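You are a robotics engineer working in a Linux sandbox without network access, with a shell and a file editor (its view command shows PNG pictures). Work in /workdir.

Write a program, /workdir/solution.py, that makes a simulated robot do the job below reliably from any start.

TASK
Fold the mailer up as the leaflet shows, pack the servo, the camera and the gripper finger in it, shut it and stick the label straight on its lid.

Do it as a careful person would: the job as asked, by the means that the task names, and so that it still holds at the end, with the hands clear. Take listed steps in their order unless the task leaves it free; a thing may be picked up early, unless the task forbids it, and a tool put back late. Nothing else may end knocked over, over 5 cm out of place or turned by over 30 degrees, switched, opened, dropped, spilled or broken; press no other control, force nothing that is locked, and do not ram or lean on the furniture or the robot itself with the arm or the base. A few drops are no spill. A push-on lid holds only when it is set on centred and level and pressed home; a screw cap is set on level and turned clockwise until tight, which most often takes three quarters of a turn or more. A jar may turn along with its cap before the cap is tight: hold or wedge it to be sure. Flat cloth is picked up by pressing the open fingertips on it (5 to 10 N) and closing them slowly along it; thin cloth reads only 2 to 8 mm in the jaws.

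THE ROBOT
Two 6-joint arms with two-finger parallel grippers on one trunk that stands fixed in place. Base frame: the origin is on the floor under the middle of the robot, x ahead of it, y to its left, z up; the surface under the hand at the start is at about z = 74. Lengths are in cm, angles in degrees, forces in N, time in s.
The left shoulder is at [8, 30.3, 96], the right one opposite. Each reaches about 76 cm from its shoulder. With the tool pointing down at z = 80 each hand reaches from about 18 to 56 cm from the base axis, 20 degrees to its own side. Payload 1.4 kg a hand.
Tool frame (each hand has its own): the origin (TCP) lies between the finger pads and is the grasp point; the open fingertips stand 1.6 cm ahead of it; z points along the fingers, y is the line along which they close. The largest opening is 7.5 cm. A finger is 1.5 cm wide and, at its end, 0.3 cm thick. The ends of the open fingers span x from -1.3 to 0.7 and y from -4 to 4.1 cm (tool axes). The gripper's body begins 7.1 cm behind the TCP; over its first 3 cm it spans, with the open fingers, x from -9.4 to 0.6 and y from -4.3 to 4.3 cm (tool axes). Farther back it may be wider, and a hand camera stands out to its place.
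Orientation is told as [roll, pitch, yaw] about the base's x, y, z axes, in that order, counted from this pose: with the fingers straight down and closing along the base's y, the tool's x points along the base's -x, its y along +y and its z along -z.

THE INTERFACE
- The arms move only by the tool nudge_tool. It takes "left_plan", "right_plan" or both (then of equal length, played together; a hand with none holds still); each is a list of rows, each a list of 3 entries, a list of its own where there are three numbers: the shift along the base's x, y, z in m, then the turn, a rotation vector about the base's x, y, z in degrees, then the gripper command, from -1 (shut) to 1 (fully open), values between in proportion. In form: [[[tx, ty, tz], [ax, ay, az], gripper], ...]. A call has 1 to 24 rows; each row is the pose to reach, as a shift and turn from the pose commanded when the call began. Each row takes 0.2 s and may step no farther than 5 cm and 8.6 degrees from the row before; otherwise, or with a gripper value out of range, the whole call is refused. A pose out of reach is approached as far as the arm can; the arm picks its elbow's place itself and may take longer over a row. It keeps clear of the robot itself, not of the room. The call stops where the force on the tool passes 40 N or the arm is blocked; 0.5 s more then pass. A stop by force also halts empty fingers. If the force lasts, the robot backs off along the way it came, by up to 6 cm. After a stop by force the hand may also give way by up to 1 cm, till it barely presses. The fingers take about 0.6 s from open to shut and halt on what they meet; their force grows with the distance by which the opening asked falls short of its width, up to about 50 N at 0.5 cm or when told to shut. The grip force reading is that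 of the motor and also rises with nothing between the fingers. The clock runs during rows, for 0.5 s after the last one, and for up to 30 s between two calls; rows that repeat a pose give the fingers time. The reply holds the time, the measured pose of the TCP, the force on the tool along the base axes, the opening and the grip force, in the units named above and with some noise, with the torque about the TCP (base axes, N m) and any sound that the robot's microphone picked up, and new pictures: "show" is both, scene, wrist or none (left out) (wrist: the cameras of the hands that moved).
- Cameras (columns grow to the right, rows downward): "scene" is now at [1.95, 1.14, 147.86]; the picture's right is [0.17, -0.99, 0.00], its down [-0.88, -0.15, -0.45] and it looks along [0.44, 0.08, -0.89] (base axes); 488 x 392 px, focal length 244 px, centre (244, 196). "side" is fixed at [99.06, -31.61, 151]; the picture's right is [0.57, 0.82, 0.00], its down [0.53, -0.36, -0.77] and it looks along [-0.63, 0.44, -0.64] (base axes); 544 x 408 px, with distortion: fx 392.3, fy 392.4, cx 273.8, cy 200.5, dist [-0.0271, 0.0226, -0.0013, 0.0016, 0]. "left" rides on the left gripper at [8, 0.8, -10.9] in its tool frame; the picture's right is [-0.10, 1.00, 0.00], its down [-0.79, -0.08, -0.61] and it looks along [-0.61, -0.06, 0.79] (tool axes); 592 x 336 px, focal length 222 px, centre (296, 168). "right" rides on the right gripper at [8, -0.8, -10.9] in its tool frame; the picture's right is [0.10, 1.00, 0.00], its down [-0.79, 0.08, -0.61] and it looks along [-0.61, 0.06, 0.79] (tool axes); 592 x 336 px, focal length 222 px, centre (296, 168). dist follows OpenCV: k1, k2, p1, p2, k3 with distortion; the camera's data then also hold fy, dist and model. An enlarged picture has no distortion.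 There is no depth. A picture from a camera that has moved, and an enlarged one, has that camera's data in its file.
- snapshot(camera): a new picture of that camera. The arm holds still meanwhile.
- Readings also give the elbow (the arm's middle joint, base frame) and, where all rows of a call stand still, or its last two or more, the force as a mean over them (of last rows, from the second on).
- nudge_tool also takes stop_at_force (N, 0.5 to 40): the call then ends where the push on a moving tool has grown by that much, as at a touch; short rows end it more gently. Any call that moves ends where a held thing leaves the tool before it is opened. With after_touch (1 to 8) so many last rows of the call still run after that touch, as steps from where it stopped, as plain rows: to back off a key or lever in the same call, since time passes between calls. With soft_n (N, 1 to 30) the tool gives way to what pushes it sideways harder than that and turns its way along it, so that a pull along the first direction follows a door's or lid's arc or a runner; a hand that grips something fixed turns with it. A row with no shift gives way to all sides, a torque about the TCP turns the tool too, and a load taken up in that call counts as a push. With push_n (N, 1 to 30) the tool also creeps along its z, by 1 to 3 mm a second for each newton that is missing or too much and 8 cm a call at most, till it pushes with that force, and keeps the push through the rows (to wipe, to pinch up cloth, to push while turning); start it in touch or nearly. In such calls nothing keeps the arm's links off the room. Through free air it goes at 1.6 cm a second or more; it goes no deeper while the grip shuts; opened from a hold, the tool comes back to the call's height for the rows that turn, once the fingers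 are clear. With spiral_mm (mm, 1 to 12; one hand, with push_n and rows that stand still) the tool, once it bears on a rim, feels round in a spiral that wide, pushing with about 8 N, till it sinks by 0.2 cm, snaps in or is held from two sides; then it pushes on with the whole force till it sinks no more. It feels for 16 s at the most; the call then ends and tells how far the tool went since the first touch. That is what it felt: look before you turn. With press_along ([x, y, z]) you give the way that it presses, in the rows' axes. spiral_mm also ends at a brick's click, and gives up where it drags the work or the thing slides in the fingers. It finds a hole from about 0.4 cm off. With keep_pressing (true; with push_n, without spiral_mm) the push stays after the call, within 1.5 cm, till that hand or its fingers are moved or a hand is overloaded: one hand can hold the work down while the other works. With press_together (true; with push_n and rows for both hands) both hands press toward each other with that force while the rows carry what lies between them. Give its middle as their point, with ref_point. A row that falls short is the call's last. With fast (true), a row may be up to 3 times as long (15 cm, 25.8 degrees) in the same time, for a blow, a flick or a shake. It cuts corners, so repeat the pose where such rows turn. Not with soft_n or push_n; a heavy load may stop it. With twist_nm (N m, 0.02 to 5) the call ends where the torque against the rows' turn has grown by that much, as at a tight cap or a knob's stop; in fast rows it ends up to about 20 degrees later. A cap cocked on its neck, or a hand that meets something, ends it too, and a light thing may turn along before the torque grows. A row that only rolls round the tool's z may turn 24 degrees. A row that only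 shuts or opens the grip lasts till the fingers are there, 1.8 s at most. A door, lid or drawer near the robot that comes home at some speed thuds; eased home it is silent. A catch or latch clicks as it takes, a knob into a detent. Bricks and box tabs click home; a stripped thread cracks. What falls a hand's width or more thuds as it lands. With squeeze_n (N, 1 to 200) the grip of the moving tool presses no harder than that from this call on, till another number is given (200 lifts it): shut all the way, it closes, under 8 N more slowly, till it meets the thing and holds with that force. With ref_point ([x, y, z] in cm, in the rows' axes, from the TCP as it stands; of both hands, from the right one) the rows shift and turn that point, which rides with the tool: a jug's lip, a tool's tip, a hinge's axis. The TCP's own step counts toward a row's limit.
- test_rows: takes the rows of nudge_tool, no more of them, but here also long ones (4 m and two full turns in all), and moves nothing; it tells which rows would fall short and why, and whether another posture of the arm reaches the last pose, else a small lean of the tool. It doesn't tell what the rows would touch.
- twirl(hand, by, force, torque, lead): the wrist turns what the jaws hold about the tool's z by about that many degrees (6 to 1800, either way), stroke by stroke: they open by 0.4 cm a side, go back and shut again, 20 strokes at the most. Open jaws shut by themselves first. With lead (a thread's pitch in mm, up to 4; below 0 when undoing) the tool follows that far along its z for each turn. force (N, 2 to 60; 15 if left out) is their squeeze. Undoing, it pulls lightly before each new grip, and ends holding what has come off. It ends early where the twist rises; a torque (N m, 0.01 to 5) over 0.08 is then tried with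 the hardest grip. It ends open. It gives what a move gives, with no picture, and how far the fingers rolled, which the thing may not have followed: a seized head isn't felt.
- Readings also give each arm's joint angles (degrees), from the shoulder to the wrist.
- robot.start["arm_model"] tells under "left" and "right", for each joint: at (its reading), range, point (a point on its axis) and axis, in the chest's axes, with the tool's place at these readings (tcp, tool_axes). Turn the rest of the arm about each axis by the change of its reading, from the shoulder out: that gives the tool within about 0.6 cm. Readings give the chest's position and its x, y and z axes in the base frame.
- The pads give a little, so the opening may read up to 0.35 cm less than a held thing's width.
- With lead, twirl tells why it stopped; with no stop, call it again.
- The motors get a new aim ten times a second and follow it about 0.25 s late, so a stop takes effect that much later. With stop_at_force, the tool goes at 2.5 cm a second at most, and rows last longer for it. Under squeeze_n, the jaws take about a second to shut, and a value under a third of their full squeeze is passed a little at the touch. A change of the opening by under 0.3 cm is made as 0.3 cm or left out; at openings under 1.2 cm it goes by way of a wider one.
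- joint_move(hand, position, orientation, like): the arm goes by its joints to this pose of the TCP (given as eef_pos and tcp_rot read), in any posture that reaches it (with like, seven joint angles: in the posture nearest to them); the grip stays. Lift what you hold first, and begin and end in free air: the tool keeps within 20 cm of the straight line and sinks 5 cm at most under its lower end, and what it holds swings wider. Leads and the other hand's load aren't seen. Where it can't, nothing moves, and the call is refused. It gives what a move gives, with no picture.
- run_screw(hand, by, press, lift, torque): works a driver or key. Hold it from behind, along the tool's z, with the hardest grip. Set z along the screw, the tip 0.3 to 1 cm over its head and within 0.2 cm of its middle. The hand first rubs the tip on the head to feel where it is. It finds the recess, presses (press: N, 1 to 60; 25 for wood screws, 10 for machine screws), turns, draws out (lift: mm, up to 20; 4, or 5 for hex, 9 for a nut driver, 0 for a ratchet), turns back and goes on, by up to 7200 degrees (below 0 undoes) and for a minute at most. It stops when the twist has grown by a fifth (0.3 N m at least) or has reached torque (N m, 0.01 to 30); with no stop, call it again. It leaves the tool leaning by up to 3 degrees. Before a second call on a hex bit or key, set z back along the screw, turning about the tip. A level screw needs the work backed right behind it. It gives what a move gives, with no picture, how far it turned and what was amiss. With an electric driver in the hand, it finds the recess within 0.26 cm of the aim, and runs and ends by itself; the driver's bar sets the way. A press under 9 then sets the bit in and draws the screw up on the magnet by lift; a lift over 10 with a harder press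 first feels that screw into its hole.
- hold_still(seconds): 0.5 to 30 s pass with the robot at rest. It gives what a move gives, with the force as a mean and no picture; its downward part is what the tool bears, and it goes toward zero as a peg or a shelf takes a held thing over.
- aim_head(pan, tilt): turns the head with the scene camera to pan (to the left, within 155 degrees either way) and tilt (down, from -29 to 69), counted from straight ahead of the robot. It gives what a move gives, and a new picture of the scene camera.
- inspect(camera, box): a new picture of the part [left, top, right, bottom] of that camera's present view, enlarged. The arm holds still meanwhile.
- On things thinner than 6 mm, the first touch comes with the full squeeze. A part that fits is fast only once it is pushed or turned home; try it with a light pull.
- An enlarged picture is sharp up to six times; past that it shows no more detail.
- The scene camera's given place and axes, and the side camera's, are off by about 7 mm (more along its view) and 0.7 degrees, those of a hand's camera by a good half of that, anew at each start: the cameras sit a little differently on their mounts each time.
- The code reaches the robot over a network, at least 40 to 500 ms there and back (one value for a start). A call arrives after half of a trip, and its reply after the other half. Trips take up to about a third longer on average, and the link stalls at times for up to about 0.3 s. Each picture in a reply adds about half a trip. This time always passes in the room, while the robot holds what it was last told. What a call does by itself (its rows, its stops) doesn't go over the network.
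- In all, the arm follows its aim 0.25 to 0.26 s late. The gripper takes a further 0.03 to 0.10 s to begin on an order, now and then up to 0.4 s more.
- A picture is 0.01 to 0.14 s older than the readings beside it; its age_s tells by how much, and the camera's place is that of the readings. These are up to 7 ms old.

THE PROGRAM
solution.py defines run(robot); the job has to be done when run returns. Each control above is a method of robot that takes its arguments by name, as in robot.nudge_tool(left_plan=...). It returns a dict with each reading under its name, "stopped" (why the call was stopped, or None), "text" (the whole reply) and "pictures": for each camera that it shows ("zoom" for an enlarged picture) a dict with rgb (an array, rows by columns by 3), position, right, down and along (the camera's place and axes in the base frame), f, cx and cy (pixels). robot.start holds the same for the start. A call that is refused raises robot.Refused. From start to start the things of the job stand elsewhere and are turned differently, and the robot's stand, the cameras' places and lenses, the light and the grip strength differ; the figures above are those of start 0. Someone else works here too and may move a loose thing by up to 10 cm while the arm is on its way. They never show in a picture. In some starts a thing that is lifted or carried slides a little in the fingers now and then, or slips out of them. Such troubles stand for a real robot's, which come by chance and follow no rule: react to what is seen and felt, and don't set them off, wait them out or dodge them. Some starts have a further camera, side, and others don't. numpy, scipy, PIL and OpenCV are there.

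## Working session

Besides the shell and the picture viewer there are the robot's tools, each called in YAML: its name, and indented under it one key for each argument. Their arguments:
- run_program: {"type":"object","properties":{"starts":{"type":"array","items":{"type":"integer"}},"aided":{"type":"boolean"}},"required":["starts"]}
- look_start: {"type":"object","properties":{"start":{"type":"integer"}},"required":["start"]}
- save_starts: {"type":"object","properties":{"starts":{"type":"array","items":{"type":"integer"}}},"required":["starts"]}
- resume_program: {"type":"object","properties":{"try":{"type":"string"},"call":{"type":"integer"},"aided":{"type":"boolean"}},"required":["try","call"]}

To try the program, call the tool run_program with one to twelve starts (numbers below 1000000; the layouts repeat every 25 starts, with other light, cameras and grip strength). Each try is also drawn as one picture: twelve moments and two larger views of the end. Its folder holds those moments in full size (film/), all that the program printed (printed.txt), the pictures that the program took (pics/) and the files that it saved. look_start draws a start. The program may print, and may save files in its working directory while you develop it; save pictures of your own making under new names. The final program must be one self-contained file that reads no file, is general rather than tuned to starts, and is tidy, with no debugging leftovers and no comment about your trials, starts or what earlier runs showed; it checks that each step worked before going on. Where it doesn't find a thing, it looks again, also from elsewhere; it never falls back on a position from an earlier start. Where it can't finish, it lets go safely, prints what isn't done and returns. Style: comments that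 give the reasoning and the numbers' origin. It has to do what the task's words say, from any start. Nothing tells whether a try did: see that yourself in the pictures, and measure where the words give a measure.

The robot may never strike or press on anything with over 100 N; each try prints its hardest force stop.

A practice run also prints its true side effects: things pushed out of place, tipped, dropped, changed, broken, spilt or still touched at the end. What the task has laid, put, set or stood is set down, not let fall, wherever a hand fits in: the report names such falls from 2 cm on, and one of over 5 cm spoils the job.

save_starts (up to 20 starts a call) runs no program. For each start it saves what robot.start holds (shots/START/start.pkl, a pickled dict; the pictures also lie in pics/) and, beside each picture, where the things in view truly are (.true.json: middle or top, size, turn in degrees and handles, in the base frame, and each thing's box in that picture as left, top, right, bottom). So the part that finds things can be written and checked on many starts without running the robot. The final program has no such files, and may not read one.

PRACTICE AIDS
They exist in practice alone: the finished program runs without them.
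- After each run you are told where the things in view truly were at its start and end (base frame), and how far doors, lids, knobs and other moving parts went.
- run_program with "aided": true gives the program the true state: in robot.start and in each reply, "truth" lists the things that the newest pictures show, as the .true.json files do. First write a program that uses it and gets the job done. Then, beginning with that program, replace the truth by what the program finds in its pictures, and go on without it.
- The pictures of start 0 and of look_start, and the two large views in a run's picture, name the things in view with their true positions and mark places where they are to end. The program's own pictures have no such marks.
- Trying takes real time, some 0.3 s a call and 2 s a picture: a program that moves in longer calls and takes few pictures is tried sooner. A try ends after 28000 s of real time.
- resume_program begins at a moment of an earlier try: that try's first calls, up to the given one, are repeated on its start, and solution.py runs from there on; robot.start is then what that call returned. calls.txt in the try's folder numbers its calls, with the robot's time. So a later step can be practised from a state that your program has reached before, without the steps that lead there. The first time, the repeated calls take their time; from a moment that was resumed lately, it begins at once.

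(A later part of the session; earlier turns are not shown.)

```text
truly, at the start (base frame, cm): mailer middle [33.5, -2.3, 74.1], turned -78.0 degrees; servo middle [44.0, 19.6, 74.9], turned 101.0 degrees; mailer inside top [33.9, -2.2, 74.3], turned -78.0 degrees; camera middle [48.8, 35.5, 74.9], turned 65.0 degrees; gripper finger middle [52.9, 23.7, 74.9], turned 118.0 degrees; label middle [43.8, -38.1, 81.5], turned -123.0 degrees; mailer right outer wall middle [36.2, -15.3, 74.1], turned to 0.0 degrees (shut 90.0, open 0.0); mailer right front ear middle [26.7, -16.2, 74.1], turned to -0.0 degrees (shut 90.0, open 0.0); mailer front wall middle [24.2, -4.2, 74.1], turned to 0.0 degrees (shut 90.0, open 0.0); mailer right wall top middle [36.9, -18.9, 74.1], turned to 0.0 degrees (shut 90.0, open 0.0); mailer right back ear middle [45.2, -12.4, 74.1], turned to 0.0 degrees (shut 90.0, open 0.0); mailer right inner wall middle [37.7, -22.5, 74.1], turned to 0.0 degrees (shut 90.0, open 0.0); mailer back wall middle [42.9, -0.4, 74.1], turned to -0.0 degrees (shut 90.0, open 0.0); mailer left outer wall middle [30.8, 10.7, 74.1], turned to 0.0 degrees (shut 90.0, open 0.0); mailer left front ear middle [21.8, 7.8, 74.1], turned to -0.0 degrees (shut 90.0, open 0.0); mailer right lid wing middle [54.4, -9.5, 74.1], turned to 0.0 degrees (shut 90.0, open 0.0)
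truly, at the end (base frame, cm): mailer middle [42.5, 0.5, 74.1], turned -81.0 degrees; servo middle [40.0, 4.6, 75.2], turned -171.0 degrees; mailer inside top [42.9, 0.6, 74.3], turned -81.0 degrees; camera middle [42.7, -4.6, 75.2], turned 7.0 degrees; gripper finger middle [43.0, -0.2, 75.2], turned -171.0 degrees; label middle [43.4, -1.9, 80.9], turned -81.0 degrees; label feeder middle [47.4, -40.4, 77.7], turned -123.0 degrees; mailer left wall top middle [41.1, 9.9, 81.0], turned to 88.2 degrees (shut 90.0, open 0.0); mailer left front ear middle [37.7, 9.4, 77.5], turned to 89.6 degrees (shut 90.0, open 0.0); mailer right wall top middle [43.9, -8.9, 81.0], turned to 88.9 degrees (shut 90.0, open 0.0); mailer left outer wall middle [41.0, 10.3, 77.6], turned to 89.6 degrees (shut 90.0, open 0.0); mailer right front ear middle [40.5, -9.4, 77.5], turned to 89.6 degrees (shut 90.0, open 0.0); mailer left lid wing middle [41.3, 9.2, 78.2], turned to 88.9 degrees (shut 90.0, open 0.0); mailer left inner wall middle [41.1, 9.6, 77.6], turned to 91.4 degrees (shut 90.0, open 0.0); mailer left back ear middle [44.4, 10.4, 77.4], turned to 89.6 degrees (shut 90.0, open 0.0); mailer right outer wall middle [44.0, -9.2, 77.6], turned to 89.6 degrees (shut 90.0, open 0.0)
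truly, parts that move: mailer right outer wall turns from 90 (shut) to 0 (open) degrees: 0 at the start, -0.1 to 90.4 on the way, 89.6 at the end; mailer right front ear turns from 90 (shut) to 0 (open) degrees: -0 at the start, -51 to 172 on the way, 89.6 at the end; mailer front wall turns from 90 (shut) to 0 (open) degrees: 0 at the start, 0 to 154.1 on the way, 89.3 at the end; mailer right wall top turns from 90 (shut) to 0 (open) degrees: 0 at the start, -2.1 to 91.2 on the way, 88.9 at the end; mailer right back ear turns from 90 (shut) to 0 (open) degrees: 0 at the start, 0 to 172 on the way, 89.6 at the end; mailer right inner wall turns from 90 (shut) to 0 (open) degrees: 0 at the start, 0 to 134.6 on the way, 91 at the end; mailer back wall turns from 90 (shut) to 0 (open) degrees: -0 at the start, -0 to 91.3 on the way, 91.1 at the end; mailer left outer wall turns from 90 (shut) to 0 (open) degrees: 0 at the start, -0.1 to 90.4 on the way, 89.6 at the end

start 334: the program ran to its end; ended at 753 s after 435 calls; force stops 0; side effects: none; picture: runs/119_start334/film.png
truly, at the start (base frame, cm): mailer middle [41.5, -2.2, 74.1], turned -100.0 degrees; servo middle [28.5, 40.4, 74.9], turned 28.0 degrees; mailer inside top [41.9, -2.3, 74.3], turned -100.0 degrees; camera middle [27.8, 25.1, 74.9], turned 112.0 degrees; gripper finger middle [45.3, 44.8, 74.9], turned 16.0 degrees; label middle [33.0, -38.2, 81.5], turned -105.0 degrees; label feeder middle [37.1, -39.3, 77.7], turned -105.0 degrees; mailer left inner wall middle [45.2, 18.1, 74.1], turned to 0.0 degrees (shut 90.0, open 0.0); mailer left wall top middle [44.5, 14.5, 74.1], turned to 0.0 degrees (shut 90.0, open 0.0); mailer left front ear middle [34.4,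 11.6, 74.1], turned to -0.0 degrees (shut 90.0, open 0.0); mailer left outer wall middle [43.9, 10.8, 74.1], turned to 0.0 degrees (shut 90.0, open 0.0); mailer right inner wall middle [37.8, -22.5, 74.1], turned to 0.0 degrees (shut 90.0, open 0.0); mailer left back ear middle [53.0, 8.2, 74.1], turned to 0.0 degrees (shut 90.0, open 0.0); mailer right wall top middle [38.5, -18.9, 74.1], turned to 0.0 degrees (shut 90.0, open 0.0); mailer front wall middle [32.1, -0.5, 74.1], turned to 0.0 degrees (shut 90.0, open 0.0); leaflet middle [66.3, 36.8, 87.3], turned -87.0 degrees
truly, at the end (base frame, cm): mailer middle [41.7, 1.3, 74.1], turned -81.0 degrees; servo middle [40.1, 6.4, 75.2], turned 6.0 degrees; mailer inside top [42.1, 1.4, 74.3], turned -81.0 degrees; camera middle [42.3, -3.3, 75.2], turned -175.0 degrees; gripper finger middle [42.2, 1.5, 75.2], turned 10.0 degrees; label middle [42.7, -1.0, 80.9], turned -80.0 degrees; label feeder middle [37.1, -39.3, 77.7], turned -105.0 degrees; mailer left wall top middle [40.3, 10.8, 81.0], turned to 89.1 degrees (shut 90.0, open 0.0); mailer left front ear middle [36.9, 10.2, 77.5], turned to 89.5 degrees (shut 90.0, open 0.0); mailer left outer wall middle [40.2, 11.1, 77.6], turned to 89.6 degrees (shut 90.0, open 0.0); light switch rocker middle [55.0, 58.4, 119.3], turned to 7.0 degrees (shut -7.0, open 7.0); mailer left lid wing middle [40.4, 10.0, 78.2], turned to 89.0 degrees (shut 90.0, open 0.0); mailer left inner wall middle [40.3, 10.4, 77.6], turned to 90.3 degrees (shut 90.0, open 0.0); mailer right wall top middle [43.1, -8.1, 81.0], turned to 89.0 degrees (shut 90.0, open 0.0); mailer right front ear middle [39.7, -8.6, 77.5], turned to 89.5 degrees (shut 90.0, open 0.0); mailer left back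 ear middle [43.6, 11.2, 77.4], turned to 89.6 degrees (shut 90.0, open 0.0)
truly, parts that move: mailer left inner wall turns from 90 (shut) to 0 (open) degrees: 0 at the start, 0 to 138.4 on the way, 90.3 at the end; mailer left wall top turns from 90 (shut) to 0 (open) degrees: 0 at the start, -1.9 to 90.9 on the way, 89.1 at the end; mailer left front ear turns from 90 (shut) to 0 (open) degrees: -0 at the start, -59.8 to 172 on the way, 89.5 at the end; mailer left outer wall turns from 90 (shut) to 0 (open) degrees: 0 at the start, -0.1 to 90.4 on the way, 89.6 at the end; mailer right inner wall turns from 90 (shut) to 0 (open) degrees: 0 at the start, 0 to 133.8 on the way, 90.9 at the end; mailer left back ear turns from 90 (shut) to 0 (open) degrees: 0 at the start, 0 to 172 on the way, 89.6 at the end; mailer right wall top turns from 90 (shut) to 0 (open) degrees: 0 at the start, -1.8 to 91.2 on the way, 89 at the end; mailer front wall turns from 90 (shut) to 0 (open) degrees: 0 at the start, 0 to 156.8 on the way, 89.3 at the end

start 335: the program ran to its end; ended at 973 s after 497 calls; force stops 0; side effects: none; picture: runs/119_start335/film.png
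truly, at the start (base frame, cm): mailer middle [32.6, 8.5, 74.1], turned -93.0 degrees; servo middle [49.4, 40.3, 74.9], turned -25.0 degrees; mailer inside top [33.0, 8.5, 74.3], turned -93.0 degrees; camera middle [38.3, 40.7, 74.9], turned -82.0 degrees; gripper finger middle [40.2, 51.2, 74.9], turned 104.0 degrees; label middle [28.5, -27.2, 81.5], turned -120.0 degrees; mailer front wall middle [23.1, 9.0, 74.1], turned to 0.0 degrees (shut 90.0, open 0.0); mailer right front ear middle [22.7, -3.3, 74.1], turned to -0.0 degrees (shut 90.0, open 0.0); mailer right outer wall middle [32.0, -4.7, 74.1], turned to 0.0 degrees (shut 90.0, open 0.0); mailer right wall top middle [31.9, -8.4, 74.1], turned to 0.0 degrees (shut 90.0, open 0.0); mailer back wall middle [42.2, 8.1, 74.1], turned to -0.0 degrees (shut 90.0, open 0.0); mailer right back ear middle [41.5, -4.1, 74.1], turned to 0.0 degrees (shut 90.0, open 0.0); mailer right inner wall middle [31.7, -12.1, 74.1], turned to 0.0 degrees (shut 90.0, open 0.0); mailer left front ear middle [23.8, 21.2, 74.1], turned to -0.0 degrees (shut 90.0, open 0.0); mailer left outer wall middle [33.2, 21.8, 74.1], turned to 0.0 degrees (shut 90.0, open 0.0); mailer left wall top middle [33.4, 25.5, 74.1], turned to 0.0 degrees (shut 90.0, open 0.0)
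truly, at the end (base frame, cm): mailer middle [42.3, 1.5, 74.1], turned -79.0 degrees; servo middle [40.9, 6.3, 75.2], turned 10.0 degrees; mailer inside top [42.7, 1.5, 74.3], turned -79.0 degrees; camera middle [42.7, -3.2, 75.2], turned -170.0 degrees; gripper finger middle [42.8, 1.1, 75.2], turned 11.0 degrees; label middle [43.2, -1.0, 80.9], turned -79.0 degrees; label feeder middle [32.2, -29.4, 77.7], turned -120.0 degrees; mailer left wall top middle [40.5, 10.8, 81.0], turned to 89.2 degrees (shut 90.0, open 0.0); mailer left front ear middle [37.1, 10.2, 77.5], turned to 89.6 degrees (shut 90.0, open 0.0); mailer left outer wall middle [40.4, 11.1, 77.6], turned to 89.6 degrees (shut 90.0, open 0.0); mailer left lid wing middle [40.7, 10.1, 78.2], turned to 89.0 degrees (shut 90.0, open 0.0); mailer left inner wall middle [40.6, 10.4, 77.6], turned to 90.4 degrees (shut 90.0, open 0.0); mailer left back ear middle [43.8, 11.4, 77.4], turned to 89.6 degrees (shut 90.0, open 0.0); mailer right wall top middle [44.1, -7.9, 81.0], turned to 88.5 degrees (shut 90.0, open 0.0); mailer right front ear middle [40.7, -8.5, 77.5], turned to 89.6 degrees (shut 90.0, open 0.0); mailer right outer wall middle [44.2, -8.2, 77.6], turned to 89.6 degrees (shut 90.0, open 0.0)
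truly, parts that move: mailer front wall turns from 90 (shut) to 0 (open) degrees: 0 at the start, 0 to 151.7 on the way, 89.2 at the end; mailer right front ear turns from 90 (shut) to 0 (open) degrees: -0 at the start, -43.1 to 172 on the way, 89.6 at the end; mailer right outer wall turns from 90 (shut) to 0 (open) degrees: 0 at the start, -0.1 to 90.4 on the way, 89.6 at the end; mailer right wall top turns from 90 (shut) to 0 (open) degrees: 0 at the start, -1.9 to 90.9 on the way, 88.5 at the end; mailer back wall turns from 90 (shut) to 0 (open) degrees: -0 at the start, -0 to 91.3 on the way, 91.1 at the end; mailer right back ear turns from 90 (shut) to 0 (open) degrees: 0 at the start, 0 to 172 on the way, 89.6 at the end; mailer right inner wall turns from 90 (shut) to 0 (open) degrees: 0 at the start, 0 to 134.2 on the way, 91.2 at the end; mailer left front ear turns from 90 (shut) to 0 (open) degrees: -0 at the start, -43.1 to 172 on the way, 89.6 at the end
Trouble with the right wall: the right wall's tabs did not click home.

start 338: the program ran to its end; ended at 695 s after 416 calls; force stops 0; side effects: none; picture: runs/119_start338/film.png
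truly, at the start (base frame, cm): mailer middle [42.4, -11.1, 74.1], turned 11.0 degrees; servo middle [27.7, 30.7, 74.9], turned 35.0 degrees; mailer inside top [42.4, -10.7, 74.3], turned 11.0 degrees; camera middle [37.2, 29.1, 74.9], turned -50.0 degrees; gripper finger middle [47.8, 28.8, 74.9], turned -98.0 degrees; label middle [36.9, -34.7, 81.5], turned -128.0 degrees; mailer left outer wall middle [29.4, -13.6, 74.1], turned to -0.0 degrees (shut 90.0, open 0.0); mailer tuck flap middle [37.1, 16.3, 74.1], turned to -0.0 degrees (shut 90.0, open 0.0); mailer left back ear middle [28.6, -4.2, 74.1], turned to 0.0 degrees (shut 90.0, open 0.0); mailer left wall top middle [25.8, -14.3, 74.1], turned to -0.0 degrees (shut 90.0, open 0.0); mailer left inner wall middle [22.1, -15.0, 74.1], turned to -0.0 degrees (shut 90.0, open 0.0); mailer back wall middle [40.6, -1.7, 74.1], turned to -0.0 degrees (shut 90.0, open 0.0); mailer left front ear middle [32.2, -22.7, 74.1], turned to -0.0 degrees (shut 90.0, open 0.0); mailer lid middle [38.8, 7.5, 74.1], turned to -0.0 degrees (shut 90.0, open 0.0); mailer left lid wing middle [27.8, 5.4, 74.1], turned to 0.0 degrees (shut 90.0, open 0.0); mailer front wall middle [44.2, -20.5, 74.1], turned to 0.0 degrees (shut 90.0, open 0.0)
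truly, at the end (base frame, cm): mailer middle [39.9, 2.3, 74.1], turned -82.0 degrees; servo middle [38.1, 7.2, 75.2], turned 6.0 degrees; mailer inside top [40.3, 2.4, 74.3], turned -82.0 degrees; camera middle [40.2, -2.3, 75.2], turned 8.0 degrees; gripper finger middle [40.5, 2.2, 75.2], turned 8.0 degrees; label middle [36.9, -34.7, 81.5], turned -128.0 degrees; mailer right lid wing middle [45.6, -7.3, 87.0], turned to 50.2 degrees (shut 90.0, open 0.0); mailer left lid wing middle [42.8, 13.2, 87.0], turned to 48.1 degrees (shut 90.0, open 0.0); mailer left wall top middle [38.6, 11.7, 81.0], turned to 90.0 degrees (shut 90.0, open 0.0); mailer right wall top middle [41.2, -7.1, 81.0], turned to 89.3 degrees (shut 90.0, open 0.0); mailer left back ear middle [42.0, 12.2, 77.4], turned to 89.5 degrees (shut 90.0, open 0.0); mailer right back ear middle [44.6, -6.6, 77.4], turned to 89.5 degrees (shut 90.0, open 0.0); mailer left outer wall middle [38.5, 12.1, 77.6], turned to 89.6 degrees (shut 90.0, open 0.0); mailer lid middle [46.1, 3.2, 86.9], turned to -0.9 degrees (shut 90.0, open 0.0); mailer right outer wall middle [41.3, -7.4, 77.6], turned to 89.6 degrees (shut 90.0, open 0.0); mailer left inner wall middle [38.6, 11.4, 77.6], turned to 89.4 degrees (shut 90.0, open 0.0)
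truly, parts that move: mailer left outer wall turns from 90 (shut) to 0 (open) degrees: -0 at the start, -0.1 to 90.4 on the way, 89.6 at the end; mailer tuck flap turns from 90 (shut) to 0 (open) degrees: -0 at the start, -0 to 0.2 on the way, 0 at the end; mailer left back ear turns from 90 (shut) to 0 (open) degrees: 0 at the start, 0 to 172 on the way, 89.5 at the end; mailer left wall top turns from 90 (shut) to 0 (open) degrees: -0 at the start, -1.9 to 91.4 on the way, 90 at the end; mailer left inner wall turns from 90 (shut) to 0 (open) degrees: -0 at the start, -0 to 139.3 on the way, 89.4 at the end; mailer back wall turns from 90 (shut) to 0 (open) degrees: -0 at the start, -0.1 to 91.3 on the way, 89.9 at the end; mailer left front ear turns from 90 (shut) to 0 (open) degrees: -0 at the start, -50.3 to 172 on the way, 89.5 at the end; mailer lid turns from 90 (shut) to 0 (open) degrees: -0 at the start, -1.3 to -0 on the way, -0.9 at the end
STOP Failed('the left hand has no card between its fingers')

start 340: the program ran to its end; ended at 724 s after 443 calls; force stops 0; side effects: none; picture: runs/119_start340/film.png
truly, at the start (base frame, cm): mailer middle [37.6, -10.2, 74.1], turned -112.0 degrees; servo middle [30.5, 35.8, 74.9], turned 7.0 degrees; mailer inside top [38.0, -10.3, 74.3], turned -112.0 degrees; camera middle [55.5, 6.6, 74.9], turned 122.0 degrees; gripper finger middle [49.5, 23.2, 74.9], turned 36.0 degrees; label middle [57.3, -42.2, 81.5], turned -78.0 degrees; mailer right outer wall middle [32.7, -22.5, 74.1], turned to 0.0 degrees (shut 90.0, open 0.0); mailer right wall top middle [31.3, -26.0, 74.1], turned to 0.0 degrees (shut 90.0, open 0.0); mailer right back ear middle [41.8, -25.1, 74.1],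 turned to 0.0 degrees (shut 90.0, open 0.0); mailer right front ear middle [24.3, -18.1, 74.1], turned to -0.0 degrees (shut 90.0, open 0.0); mailer back wall middle [46.5, -13.7, 74.1], turned to -0.0 degrees (shut 90.0, open 0.0); mailer front wall middle [28.7, -6.7, 74.1], turned to 0.0 degrees (shut 90.0, open 0.0); mailer right inner wall middle [30.0, -29.4, 74.1], turned to 0.0 degrees (shut 90.0, open 0.0); mailer right lid wing middle [51.1, -27.7, 74.1], turned to 0.0 degrees (shut 90.0, open 0.0); mailer lid middle [55.2, -17.2, 74.1], turned to -0.0 degrees (shut 90.0, open 0.0); mailer left outer wall middle [42.5, 2.1, 74.1], turned to 0.0 degrees (shut 90.0, open 0.0)
truly, at the end (base frame, cm): mailer middle [41.4, 0.9, 74.1], turned -80.0 degrees; servo middle [39.2, 5.6, 75.2], turned 9.0 degrees; mailer inside top [41.8, 0.9, 74.3], turned -80.0 degrees; camera middle [41.1, -4.2, 75.2], turned -171.0 degrees; gripper finger middle [42.0, 0.5, 75.2], turned 9.0 degrees; label middle [42.3, -1.5, 80.9], turned -79.0 degrees; mailer left wall top middle [39.8, 10.3, 81.0], turned to 89.9 degrees (shut 90.0, open 0.0); mailer left front ear middle [36.4, 9.7, 77.5], turned to 89.5 degrees (shut 90.0, open 0.0); mailer left outer wall middle [39.7, 10.6, 77.6], turned to 89.6 degrees (shut 90.0, open 0.0); mailer right wall top middle [43.0, -8.5, 81.0], turned to 89.8 degrees (shut 90.0, open 0.0); mailer left lid wing middle [40.0, 9.5, 78.2], turned to 89.0 degrees (shut 90.0, open 0.0); mailer left inner wall middle [39.8, 9.9, 77.6], turned to 89.7 degrees (shut 90.0, open 0.0); mailer right front ear middle [39.6, -9.1, 77.5], turned to 89.6 degrees (shut 90.0, open 0.0); mailer left back ear middle [43.1, 10.8, 77.4], turned to 89.6 degrees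 (shut 90.0, open 0.0); mailer right outer wall middle [43.1, -8.8, 77.6], turned to 89.6 degrees (shut 90.0, open 0.0); light switch rocker middle [60.0, 53.4, 119.3], turned to 7.0 degrees (shut -7.0, open 7.0)
truly, parts that move: mailer right outer wall turns from 90 (shut) to 0 (open) degrees: 0 at the start, -0.1 to 90.5 on the way, 89.6 at the end; mailer right wall top turns from 90 (shut) to 0 (open) degrees: 0 at the start, -2 to 91.9 on the way, 89.8 at the end; mailer right back ear turns from 90 (shut) to 0 (open) degrees: 0 at the start, 0 to 172 on the way, 89.6 at the end; mailer right front ear turns from 90 (shut) to 0 (open) degrees: -0 at the start, -69.2 to 172 on the way, 89.6 at the end; mailer back wall turns from 90 (shut) to 0 (open) degrees: -0 at the start, -0.1 to 91.1 on the way, 91.1 at the end; mailer front wall turns from 90 (shut) to 0 (open) degrees: 0 at the start, 0 to 159.7 on the way, 89.3 at the end; mailer right inner wall turns from 90 (shut) to 0 (open) degrees: 0 at the start, 0 to 138 on the way, 89.8 at the end; mailer right lid wing turns from 90 (shut) to 0 (open) degrees: 0 at the start, 0 to 95 on the way, 89 at the end

start 342: the program ran to its end; ended at 800 s after 469 calls; force stops 1, the hardest at 40 N; side effects: none; picture: runs/119_start342/film.png
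truly, at the start (base frame, cm): mailer middle [52.0, -23.9, 74.1], turned 22.0 degrees; servo middle [28.2, 13.5, 74.9], turned -163.0 degrees; mailer inside top [51.8, -23.6, 74.3], turned 22.0 degrees; camera middle [45.5, 13.7, 74.9], turned 113.0 degrees; gripper finger middle [40.7, 31.3, 74.9], turned 42.0 degrees; label middle [43.3, -46.0, 81.5], turned -120.0 degrees; mailer left back ear middle [37.1, -19.7, 74.1], turned to 0.0 degrees (shut 90.0, open 0.0); mailer left wall top middle [36.2, -30.2, 74.1], turned to 0.0 degrees (shut 90.0, open 0.0); mailer left inner wall middle [32.8, -31.6, 74.1], turned to 0.0 degrees (shut 90.0, open 0.0); mailer left outer wall middle [39.7, -28.8, 74.1], turned to 0.0 degrees (shut 90.0, open 0.0); mailer left lid wing middle [34.5, -10.4, 74.1], turned to 0.0 degrees (shut 90.0, open 0.0); mailer left front ear middle [44.1, -37.2, 74.1], turned to -0.0 degrees (shut 90.0, open 0.0); mailer back wall middle [48.4, -15.1, 74.1], turned to -0.0 degrees (shut 90.0, open 0.0); mailer lid middle [45.0, -6.3, 74.1], turned to -0.0 degrees (shut 90.0, open 0.0); mailer front wall middle [55.5, -32.8, 74.1], turned to 0.0 degrees (shut 90.0, open 0.0); light switch rocker middle [55.0, 48.4, 119.3], turned to 7.0 degrees (shut -7.0, open 7.0)
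truly, at the end (base frame, cm): mailer middle [41.5, 1.1, 74.1], turned -80.0 degrees; servo middle [39.3, 5.0, 75.2], turned -171.0 degrees; mailer inside top [41.9, 1.1, 74.3], turned -80.0 degrees; camera middle [41.9, -3.9, 75.2], turned -172.0 degrees; gripper finger middle [42.1, 0.7, 75.2], turned 9.0 degrees; label middle [42.5, -1.3, 80.9], turned -80.0 degrees; label feeder middle [47.0, -48.2, 77.7], turned -120.0 degrees; light switch rocker middle [55.0, 48.4, 119.3], turned to 7.0 degrees (shut -7.0, open 7.0); mailer left wall top middle [39.9, 10.4, 81.0], turned to 89.3 degrees (shut 90.0, open 0.0); mailer left front ear middle [36.5, 9.8, 77.5], turned to 89.5 degrees (shut 90.0, open 0.0); mailer left outer wall middle [39.8, 10.8, 77.6], turned to 89.6 degrees (shut 90.0, open 0.0); mailer left lid wing middle [40.1, 9.7, 78.2], turned to 88.9 degrees (shut 90.0, open 0.0); mailer left inner wall middle [39.9, 10.1, 77.6], turned to 90.3 degrees (shut 90.0, open 0.0); mailer right wall top middle [43.2, -8.3, 81.0], turned to 89.3 degrees (shut 90.0, open 0.0); mailer left back ear middle [43.1, 11.0, 77.4], turned to 89.6 degrees (shut 90.0, open 0.0); mailer right front ear middle [39.8, -8.9, 77.5], turned to 89.5 degrees (shut 90.0, open 0.0)
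truly, parts that move: mailer left back ear turns from 90 (shut) to 0 (open) degrees: 0 at the start, -0.1 to 172 on the way, 89.6 at the end; mailer left wall top turns from 90 (shut) to 0 (open) degrees: 0 at the start, -1.8 to 91.2 on the way, 89.3 at the end; mailer left inner wall turns from 90 (shut) to 0 (open) degrees: 0 at the start, 0 to 139.1 on the way, 90.3 at the end; mailer left outer wall turns from 90 (shut) to 0 (open) degrees: 0 at the start, 0 to 90.4 on the way, 89.6 at the end; mailer left lid wing turns from 90 (shut) to 0 (open) degrees: 0 at the start, 0 to 94.6 on the way, 88.9 at the end; mailer left front ear turns from 90 (shut) to 0 (open) degrees: -0 at the start, -63.3 to 172 on the way, 89.5 at the end; mailer back wall turns from 90 (shut) to 0 (open) degrees: -0 at the start, -0.1 to 91.1 on the way, 91.1 at the end; mailer lid turns from 90 (shut) to 0 (open) degrees: -0 at the start, -0.5 to 91.1 on the way, 91.1 at the end

start 343: the program ran to its end; ended at 723 s after 429 calls; force stops 0; side effects: none; picture: runs/119_start343/film.png
truly, at the start (base frame, cm): mailer middle [43.8, -4.4, 74.1], turned -100.0 degrees; servo middle [55.2, 24.0, 74.9], turned 94.0 degrees; mailer inside top [44.2, -4.5, 74.3], turned -100.0 degrees; camera middle [36.4, 23.0, 74.9], turned -147.0 degrees; gripper finger middle [46.1, 30.4, 74.9], turned -74.0 degrees; label middle [36.3, -40.7, 81.5], turned -119.0 degrees; label feeder middle [40.0, -42.8, 77.7], turned -119.0 degrees; mailer right inner wall middle [40.2, -24.8, 74.1], turned to 0.0 degrees (shut 90.0, open 0.0); mailer right wall top middle [40.8, -21.1, 74.1], turned to 0.0 degrees (shut 90.0, open 0.0); mailer right front ear middle [32.4, -14.8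, 74.1], turned to -0.0 degrees (shut 90.0, open 0.0); mailer right outer wall middle [41.5, -17.5, 74.1], turned to 0.0 degrees (shut 90.0, open 0.0); mailer right back ear middle [50.9, -18.1, 74.1], turned to 0.0 degrees (shut 90.0, open 0.0); light switch rocker middle [60.0, 58.4, 119.3], turned to 7.0 degrees (shut -7.0, open 7.0)
truly, at the end (base frame, cm): mailer middle [42.2, 0.3, 74.1], turned -80.0 degrees; servo middle [40.4, 5.0, 75.2], turned 11.0 degrees; mailer inside top [42.6, 0.3, 74.3], turned -80.0 degrees; camera middle [42.7, -4.5, 75.2], turned -171.0 degrees; gripper finger middle [42.9, -0.1, 75.2], turned 10.0 degrees; label middle [43.0, -2.1, 80.9], turned -81.0 degrees; label feeder middle [40.0, -42.8, 77.7], turned -119.0 degrees; mailer left wall top middle [40.6, 9.6, 81.0], turned to 88.7 degrees (shut 90.0, open 0.0); mailer left front ear middle [37.2, 9.1, 77.5], turned to 89.5 degrees (shut 90.0, open 0.0); mailer right wall top middle [43.8, -9.1, 81.0], turned to 88.8 degrees (shut 90.0, open 0.0); mailer right front ear middle [40.4, -9.7, 77.5], turned to 89.5 degrees (shut 90.0, open 0.0); mailer left outer wall middle [40.5, 10.0, 77.6], turned to 89.6 degrees (shut 90.0, open 0.0); mailer left lid wing middle [40.8, 8.9, 78.2], turned to 88.8 degrees (shut 90.0, open 0.0); mailer left inner wall middle [40.6, 9.3, 77.6], turned to 91.0 degrees (shut 90.0, open 0.0); mailer left back ear middle [43.9, 10.2, 77.4], turned to 89.6 degrees (shut 90.0, open 0.0); mailer right outer wall middle [43.8, -9.5, 77.6], turned to 89.6 degrees (shut 90.0, open 0.0)
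truly, parts that move: mailer right inner wall turns from 90 (shut) to 0 (open) degrees: 0 at the start, 0 to 129.7 on the way, 91.5 at the end; mailer right wall top turns from 90 (shut) to 0 (open) degrees: 0 at the start, -1.9 to 91.7 on the way, 88.8 at the end; mailer right front ear turns from 90 (shut) to 0 (open) degrees: -0 at the start, -57.5 to 172 on the way, 89.5 at the end; mailer right outer wall turns from 90 (shut) to 0 (open) degrees: 0 at the start, -0.1 to 90.4 on the way, 89.6 at the end; mailer right back ear turns from 90 (shut) to 0 (open) degrees: 0 at the start, 0 to 172 on the way, 89.6 at the end; light switch rocker turns from -7 (shut) to 7 (open) degrees: 7 at the start, 7 to 7 on the way, 7 at the end; mailer left front ear turns from 90 (shut) to 0 (open) degrees: -0 at the start, -57.5 to 172 on the way, 89.5 at the end; mailer left inner wall turns from 90 (shut) to 0 (open) degrees: 0 at the start, 0 to 140.3 on the way, 91 at the end

start 345: the program ran to its end; ended at 810 s after 397 calls; force stops 0; side effects: none; picture: runs/119_start345/film.png
truly, at the start (base frame, cm): mailer middle [37.8, 4.7, 74.1], turned -108.0 degrees; servo middle [55.5, 27.1, 74.9], turned 138.0 degrees; mailer inside top [38.2, 4.6, 74.3], turned -108.0 degrees; camera middle [32.2, 39.0, 74.9], turned -83.0 degrees; gripper finger middle [41.4, 37.1, 74.9], turned -168.0 degrees; label middle [51.3, -36.5, 81.5], turned -79.0 degrees; mailer right front ear middle [25.1, -4.1, 74.1], turned to -0.0 degrees (shut 90.0, open 0.0); mailer right outer wall middle [33.8, -7.9, 74.1], turned to 0.0 degrees (shut 90.0, open 0.0); mailer right wall top middle [32.7, -11.5, 74.1], turned to 0.0 degrees (shut 90.0, open 0.0);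 mailer right inner wall middle [31.6, -15.0, 74.1], turned to 0.0 degrees (shut 90.0, open 0.0); mailer left inner wall middle [44.0, 24.4, 74.1], turned to 0.0 degrees (shut 90.0, open 0.0); mailer left front ear middle [32.5, 19.2, 74.1], turned to -0.0 degrees (shut 90.0, open 0.0); mailer left wall top middle [42.9, 20.9, 74.1], turned to 0.0 degrees (shut 90.0, open 0.0); mailer front wall middle [28.7, 7.6, 74.1], turned to 0.0 degrees (shut 90.0, open 0.0); mailer left outer wall middle [41.8, 17.3, 74.1], turned to 0.0 degrees (shut 90.0, open 0.0); mailer right back ear middle [43.1, -9.8, 74.1], turned to 0.0 degrees (shut 90.0, open 0.0)
truly, at the end (base frame, cm): mailer middle [41.4, 2.7, 74.1], turned -77.0 degrees; servo middle [38.7, 6.8, 75.2], turned -171.0 degrees; mailer inside top [41.8, 2.8, 74.3], turned -77.0 degrees; camera middle [42.1, -2.0, 75.2], turned -168.0 degrees; gripper finger middle [41.2, 2.5, 75.2], turned -169.0 degrees; label middle [42.1, 0.1, 80.9], turned -77.0 degrees; mailer left wall top middle [39.3, 12.0, 81.0], turned to 89.0 degrees (shut 90.0, open 0.0); mailer left front ear middle [36.0, 11.3, 77.5], turned to 89.6 degrees (shut 90.0, open 0.0); mailer left outer wall middle [39.2, 12.3, 77.6], turned to 89.6 degrees (shut 90.0, open 0.0); mailer left lid wing middle [39.5, 11.3, 78.2], turned to 88.5 degrees (shut 90.0, open 0.0); mailer left inner wall middle [39.4, 11.7, 77.6], turned to 91.0 degrees (shut 90.0, open 0.0); label feeder middle [55.5, -35.7, 77.7], turned -79.0 degrees; mailer left back ear middle [42.6, 12.8, 77.4], turned to 89.6 degrees (shut 90.0, open 0.0); mailer right wall top middle [43.5, -6.5, 81.0], turned to 89.3 degrees (shut 90.0, open 0.0); mailer right front ear middle [40.2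, -7.3, 77.5], turned to 89.6 degrees (shut 90.0, open 0.0); mailer right outer wall middle [43.6, -6.9, 77.6], turned to 89.6 degrees (shut 90.0, open 0.0)
truly, parts that move: mailer right front ear turns from 90 (shut) to 0 (open) degrees: -0 at the start, -50.9 to 172 on the way, 89.6 at the end; mailer right outer wall turns from 90 (shut) to 0 (open) degrees: 0 at the start, -0.1 to 90.4 on the way, 89.6 at the end; mailer right wall top turns from 90 (shut) to 0 (open) degrees: 0 at the start, -2.1 to 91.9 on the way, 89.3 at the end; mailer right inner wall turns from 90 (shut) to 0 (open) degrees: 0 at the start, -0.1 to 135.8 on the way, 90.6 at the end; mailer left inner wall turns from 90 (shut) to 0 (open) degrees: 0 at the start, 0 to 140.8 on the way, 91 at the end; mailer left front ear turns from 90 (shut) to 0 (open) degrees: -0 at the start, -50.9 to 172 on the way, 89.6 at the end; mailer left wall top turns from 90 (shut) to 0 (open) degrees: 0 at the start, -2.1 to 91 on the way, 89 at the end; mailer front wall turns from 90 (shut) to 0 (open) degrees: 0 at the start, 0 to 154.1 on the way, 89.3 at the end

start 348: the program ran to its end; ended at 785 s after 424 calls; force stops 0; side effects: none; picture: runs/119_start348/film.png
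truly, at the start (base frame, cm): mailer middle [42.8, 10.2, 74.1], turned -99.0 degrees; servo middle [25.9, 38.9, 74.9], turned 161.0 degrees; mailer inside top [43.2, 10.2, 74.3], turned -99.0 degrees; camera middle [31.0, 47.7, 74.9], turned 102.0 degrees; gripper finger middle [38.2, 57.5, 74.9], turned 47.0 degrees; label middle [39.7, -29.2, 81.5], turned -92.0 degrees; label feeder middle [44.0, -29.3, 77.7], turned -92.0 degrees; mailer left front ear middle [35.5, 23.8, 74.1], turned to -0.0 degrees (shut 90.0, open 0.0); mailer left inner wall middle [46.1, 30.6, 74.1], turned to 0.0 degrees (shut 90.0, open 0.0); mailer left wall top middle [45.6, 27.0, 74.1], turned to 0.0 degrees (shut 90.0, open 0.0); mailer left outer wall middle [45.0, 23.3, 74.1], turned to 0.0 degrees (shut 90.0, open 0.0); mailer front wall middle [33.4, 11.8, 74.1], turned to 0.0 degrees (shut 90.0, open 0.0); mailer right inner wall middle [39.5, -10.2, 74.1], turned to 0.0 degrees (shut 90.0, open 0.0); mailer left back ear middle [54.1, 20.8, 74.1], turned to 0.0 degrees (shut 90.0, open 0.0); mailer right wall top middle [40.1, -6.5, 74.1], turned to 0.0 degrees (shut 90.0, open 0.0); leaflet middle [66.4, 44.8, 87.3], turned -89.0 degrees
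truly, at the end (base frame, cm): mailer middle [41.6, 1.8, 74.1], turned -81.0 degrees; servo middle [39.5, 6.3, 75.2], turned -172.0 degrees; mailer inside top [42.0, 1.9, 74.3], turned -81.0 degrees; camera middle [41.9, -2.9, 75.2], turned 9.0 degrees; gripper finger middle [42.5, 1.6, 75.2], turned 8.0 degrees; label middle [42.3, -1.1, 80.9], turned -80.0 degrees; label feeder middle [44.0, -29.3, 77.7], turned -92.0 degrees; mailer left wall top middle [40.1, 11.2, 81.0], turned to 89.3 degrees (shut 90.0, open 0.0); mailer left front ear middle [36.7, 10.6, 77.5], turned to 89.6 degrees (shut 90.0, open 0.0); mailer left outer wall middle [40.0, 11.5, 77.6], turned to 89.6 degrees (shut 90.0, open 0.0); mailer left lid wing middle [40.3, 10.5, 78.2], turned to 88.7 degrees (shut 90.0, open 0.0); mailer left inner wall middle [40.2, 10.8, 77.6], turned to 90.5 degrees (shut 90.0, open 0.0); mailer left back ear middle [43.4, 11.7, 77.4], turned to 89.6 degrees (shut 90.0, open 0.0); mailer right wall top middle [43.1, -7.6, 81.0], turned to 88.3 degrees (shut 90.0, open 0.0); mailer right front ear middle [39.7, -8.1, 77.5], turned to 89.5 degrees (shut 90.0, open 0.0); mailer right outer wall middle [43.2, -7.9, 77.6], turned to 89.6 degrees (shut 90.0, open 0.0)
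truly, parts that move: mailer left front ear turns from 90 (shut) to 0 (open) degrees: -0 at the start, -40.5 to 172 on the way, 89.6 at the end; mailer left inner wall turns from 90 (shut) to 0 (open) degrees: 0 at the start, 0 to 138.9 on the way, 90.5 at the end; mailer left wall top turns from 90 (shut) to 0 (open) degrees: 0 at the start, -1.6 to 91.1 on the way, 89.3 at the end; mailer left outer wall turns from 90 (shut) to 0 (open) degrees: 0 at the start, -0.1 to 90.4 on the way, 89.6 at the end; mailer front wall turns from 90 (shut) to 0 (open) degrees: 0 at the start, 0 to 151.1 on the way, 89.3 at the end; mailer right inner wall turns from 90 (shut) to 0 (open) degrees: 0 at the start, 0 to 134.7 on the way, 91.8 at the end; mailer left back ear turns from 90 (shut) to 0 (open) degrees: 0 at the start, 0 to 172 on the way, 89.6 at the end; mailer right wall top turns from 90 (shut) to 0 (open) degrees: 0 at the start, -1.5 to 90.5 on the way, 88.3 at the end
```

```bash
cd /workdir; for d in runs/119_*; do echo "## $d"; grep -E "FAILED|PRINT|=== end|^STATE" $d/log.txt | cut -c1-220; done; echo; cut -c1-260 runs/119_start326/log.txt | head -60
```

```text
## runs/119_start326
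FAILED Failed("the hands' cameras do not agree on the mailer's outline")
FAILED Failed("the hands' cameras do not agree on the mailer's outline")
FAILED Failed("the hands' cameras do not agree on the mailer's outline")
PRINT STOP Failed("the hands' cameras do not agree on the mailer's outline")
STATE Rw=0 Rbe=0 Ri=0 Rt=0 Ro=0 flap=-0 lid=-0 F=0 Rfe=-0 B=-0 Lfe=-0
## runs/119_start329
FAILED Dropped('a move ended early: stopped in row 6 (left hand): the held thing left the tool; the commanded pose is now the measured one')
=== end call 447 t 923 02:17:38
STATE F=89 Lfe=90 Rfe=90 Lo=90 Lt=89 Li=90 Ro=90 Rt=90 Lw=89 B=91 Lbe=90 flap=88 Ri=90 Rbe=90 lid=91 Rw=89
## runs/119_start330
=== end call 443 t 876 02:20:06
STATE Lfe=90 Li=91 Lt=89 Lo=90 Ri=91 F=89 Rt=89 Lbe=90 Ro=90 Rbe=90 Rw=89 Lw=88 B=91 Rfe=90 lid=91 flap=88
## runs/119_start332
=== end call 437 t 896 02:18:53
STATE Ri=91 Li=91 Rfe=90 Rt=89 Lt=88 Ro=90 Lo=90 Lfe=90 Lbe=90 Rbe=90 Lw=89 lid=91 B=91 flap=88 Rw=89 F=89
## runs/119_start334
=== end call 435 t 753 02:14:26
STATE Ri=91 Rt=89 Rfe=90 Ro=90 Lfe=90 Li=90 Lt=89 Rbe=90 Lo=90 Lbe=90 F=89 B=91 lid=91 Lw=89 Rw=89 flap=88
## runs/119_start335
PRINT Trouble with the right wall: the right wall's tabs did not click home.
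FAILED Dropped('a move ended early: stopped in row 11 (left hand): the held thing left the tool; the commanded pose is now the measured one')
=== end call 497 t 972 02:22:52
STATE Li=90 Lt=89 Lfe=90 Lo=90 Lbe=90 Ri=91 F=89 Rt=88 Lw=89 Ro=90 Rbe=90 Rw=89 B=91 lid=91 Rfe=90 flap=88
## runs/119_start338
FAILED Stopped('a move ended early: out of reach')
FAILED Failed('the left hand has no card between its fingers')
FAILED Failed('the left hand has no card between its fingers')
PRINT STOP Failed('the left hand has no card between its fingers')
STATE Lfe=90 Li=89 Lt=90 Lo=90 flap=0 F=89 Lw=48 Lbe=90 lid=-1 Rw=50 B=90 Rfe=90 Rbe=90 Ro=90 Rt=89 Ri=90
## runs/119_start340
=== end call 443 t 724 02:11:48
STATE Ri=90 Rt=90 Ro=90 Rfe=90 Rbe=90 Rw=89 F=89 B=91 Lfe=90 Li=90 Lt=90 Lo=90 lid=91 Lbe=90 Lw=89 flap=88
## runs/119_start342
FAILED Stopped('a move ended early: stopped in row 19 (right hand): the force on the tool passed its limit at 40 N (the readings are from after the stop); the commanded pose is now the measured one')
=== end call 469 t 800 02:14:17
STATE Li=90 Lt=89 Lo=90 Lfe=90 Lbe=90 Lw=89 F=89 B=91 flap=88 lid=91 Rw=88 Rbe=90 Rfe=90 Ro=90 Rt=89 Ri=91
## runs/119_start343
=== end call 429 t 723 02:12:18
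STATE Ri=92 Rt=89 Rfe=90 Ro=90 Lfe=90 Li=91 Rbe=90 Lt=89 Lo=90 F=89 Lbe=90 Lw=89 B=91 lid=91 Rw=88 flap=88
## runs/119_start345
=== end call 397 t 809 02:15:17
STATE Lfe=90 Li=91 Lt=89 Ri=91 Lo=90 Rt=89 F=89 Ro=90 Rbe=90 Rfe=90 Rw=89 Lbe=90 B=91 lid=91 Lw=88 flap=88
## runs/119_start348
=== end call 424 t 784 02:14:18
STATE Lfe=90 Li=90 Lt=89 Lo=90 F=89 Ri=92 Lbe=90 Rt=88 Ro=90 Rfe=90 Rbe=90 B=91 lid=91 Lw=89 Rw=88 flap=88

=== 0,0 measuring the blank call 0 t 0 01:42:37
1   l[-38.1,-14.2,26.1] e[-0.1,-0.2,0.1] F[0,0,-1] g7.50 r[37.9,-14.1,26.0] e[-0.1,-0.1,0] F[0,0,-1] g7.50  MAI(47.2,-1.9,0.1,-158) SER(35.4,14.1,0.9,149) CAM(39.6,45.6,0.9,102) GRI(42.2,35.6,0.9,-24) LAB(35.0,-35.0,7.5,-111) 
4   l[5.7,-23.9,15.9] e[0.2,0,-0.1] F[1,0,0] g7.50 r[20.8,13.1,16.0] e[0.2,-0.1,0] F[1,0,0] g7.50  
5   l[0.8,-19.8,12.9] e[0.1,0,-0.1] F[0,-1,-1] g7.50 r[14.1,13.6,12.9] e[-0.2,0.1,-0.1] F[1,-1,0] g7.50  
6   l[-6.7,-22.1,19.3] e[0,0,0.3] F[0,0,-1] g7.50 r[10.6,20.5,19.0] e[-0.1,0,0] F[1,0,-1] g7.50  
7   l[4.7,-18.3,14.1] e[0.1,-0.2,0.1] F[-1,2,0] g7.50 r[16.0,9.6,14.2] e[0,0,0.2] F[-1,0,0] g7.50  
8   l[-1.1,-24.6,20] e[0.1,-0.2,0] F[1,-1,-1] g7.50 r[16.3,18.3,19.9] e[0,0.1,-0.1] F[1,1,-1] g7.50  
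9   l[5.8,-44.9,26.1] e[0.2,0,0.1] F[0,1,1] g00 r[34.2,25.4,25.9] e[-0.2,-0.1,-0.1] F[0,0,1] g00  
TOUCH []
CAL [  47.3   -1.4 -157.9] ([47.2, -1.9, 74.1], -158.0) [261, 186, 1, 196, 6, 97, 0, 230, 1, 72, 1] {'left': array([-0.7, -1.8,  3.8,  0.4,  0.6, -0.3]), 'right': array([ 0.1,  0.2,  0.2,  0.4,  0.6, -5.8])}
FAILED Failed("the hands' cameras do not agree on the mailer's outline")
12   l[5.9,-45.0,26.0] e[0.2,-0.1,-0.1] F[-1,0,0] g1.20  
13   r[34.3,25.3,25.9] e[0,-0.1,-0.1] F[-1,1,0] g1.20  
14   l[5.7,-44.9,25.8] e[0.1,0,-0.2] F[1,1,0] g00 r[34.4,25.3,25.9] e[0,-0.2,-0.1] F[0,0,0] g00  
=== 0,0 measuring the blank call 14 t 37 01:44:00
15   l[5.7,-44.9,25.8] e[0.1,0,-0.2] F[0,0,-1] g7.44 r[34.3,25.3,25.9] e[0,-0.2,-0.1] F[0,1,0] g7.50  
18   l[5.5,-23.8,15.8] e[-0.1,0.1,-0.2] F[1,-1,-1] g7.44 r[20.6,13.0,15.7] e[-0.1,-0.1,-0.3] F[2,0,0] g7.50  
19   l[0.9,-19.7,12.8] e[0.1,0.1,-0.2] F[2,-3,0] g7.44 r[14.2,13.5,12.9] e[-0.2,0,-0.1] F[0,0,-1] g7.50  
20   l[-6.7,-22.1,19.0] e[0,0,0] F[0,0,0] g7.44 r[10.8,20.5,19.1] e[0.1,0.1,0.1] F[0,0,-1] g7.50  
21   l[4.9,-18.1,14.0] e[0.2,0.1,0] F[-1,1,0] g7.44 r[16.0,9.7,14.0] e[0,0,0] F[-2,0,1] g7.50  
22   l[-1.1,-24.4,20] e[0,0,0] F[0,-1,-1] g7.44 r[16.2,18.3,19.9] e[0,0.1,-0.1] F[-1,0,1] g7.50  
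23   l[5.7,-44.7,26.2] e[0.1,0.2,0.2] F[0,0,0] g00 r[34.5,25.4,26.1] e[0.2,0,0.1] F[0,-1,-1] g00  
TOUCH []
CAL [  47.2   -1.3 -157.9] ([47.2, -1.9, 74.1], -158.0) [260, 183, 0, 195, 7, 97, 0, 228, 3, 73, 0] {'left': array([-0.7, -1.3,  2.6,  1.1,  0.4, -0.1]), 'right': array([ 0. ,  0.1,  0.1,  0.9,  0.6, -5.6])}
FAILED Failed("the hands' cameras do not agree on the mailer's outline")
26   l[5.8,-44.5,26.2] e[0.1,0.1,0] F[-1,0,0] g1.20  
27   r[34.6,25.4,26.1] e[0.1,0,0] F[-1,0,0] g1.20  
28   l[5.7,-44.7,26.0] e[0.1,0.2,0] F[1,1,0] g00 r[34.5,25.4,25.8] e[0.2,-0.1,-0.2] F[0,0,1] g00  
=== 0,0 measuring the blank call 28 t 71 01:45:04
29   l[5.7,-44.8,25.9] e[0.1,0.1,-0.1] F[0,1,0] g7.50 r[34.5,25.4,25.7] e[0.1,-0.1,-0.3] F[1,0,-1] g7.50  
32   l[5.6,-23.9,16.1] e[0,0,0.1] F[1,-1,-1] g7.50 r[20.8,12.9,15.8] e[0.1,-0.2,-0.2] F[2,0,0] g7.50  
33   l[0.6,-19.8,12.9] e[-0.1,-0.1,-0.1] F[0,0,1] g7.50 r[14.3,13.6,13.0] e[-0.1,0,0] F[1,-1,0] g7.50  
34   l[-6.8,-21.9,19.0] e[-0.1,0.2,0] F[-1,0,-1] g7.50 r[10.7,20.5,19.2] e[0,0.1,0.2] F[-1,-1,0] g7.50  
35   l[4.8,-18.0,14.0] e[0.1,0.1,0] F[-2,1,-1] g7.50 r[16.1,9.5,14.1] e[0.1,-0.1,0.1] F[-2,0,1] g7.50  
36   l[-1.2,-24.6,19.9] e[0,-0.2,-0.1] F[2,-2,0] g7.50 r[16.3,18.2,19.9] e[0,0,-0.1] F[2,0,-1] g7.50  
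37   l[5.7,-45.0,25.9] e[0.1,-0.1,-0.1] F[-1,1,1] g00 r[34.2,25.4,26.0] e[-0.2,0,0] F[-1,1,1] g00  
TOUCH []
CAL [  47.2   -1.4 -158. ] ([47.2, -1.9, 74.1], -158.0) [261, 184, 1, 191, 8, 97, 0, 230, 0, 70, 1] {'left': array([-0.6, -1.8,  3.3,  1.1,  0.9, -0.1]), 'right': array([ 0.1,  0.1,  0.1,  0. ,  0.5, -4.9])}
FAILED Failed("the hands' cameras do not agree on the mailer's outline")

PRINT STOP Failed("the hands' cameras do not agree on the mailer's outline")
STATE Rw=0 Rbe=0 Ri=0 Rt=0 Ro=0 flap=-0 lid=-0 F=0 Rfe=-0 B=-0 Lfe=-0
```

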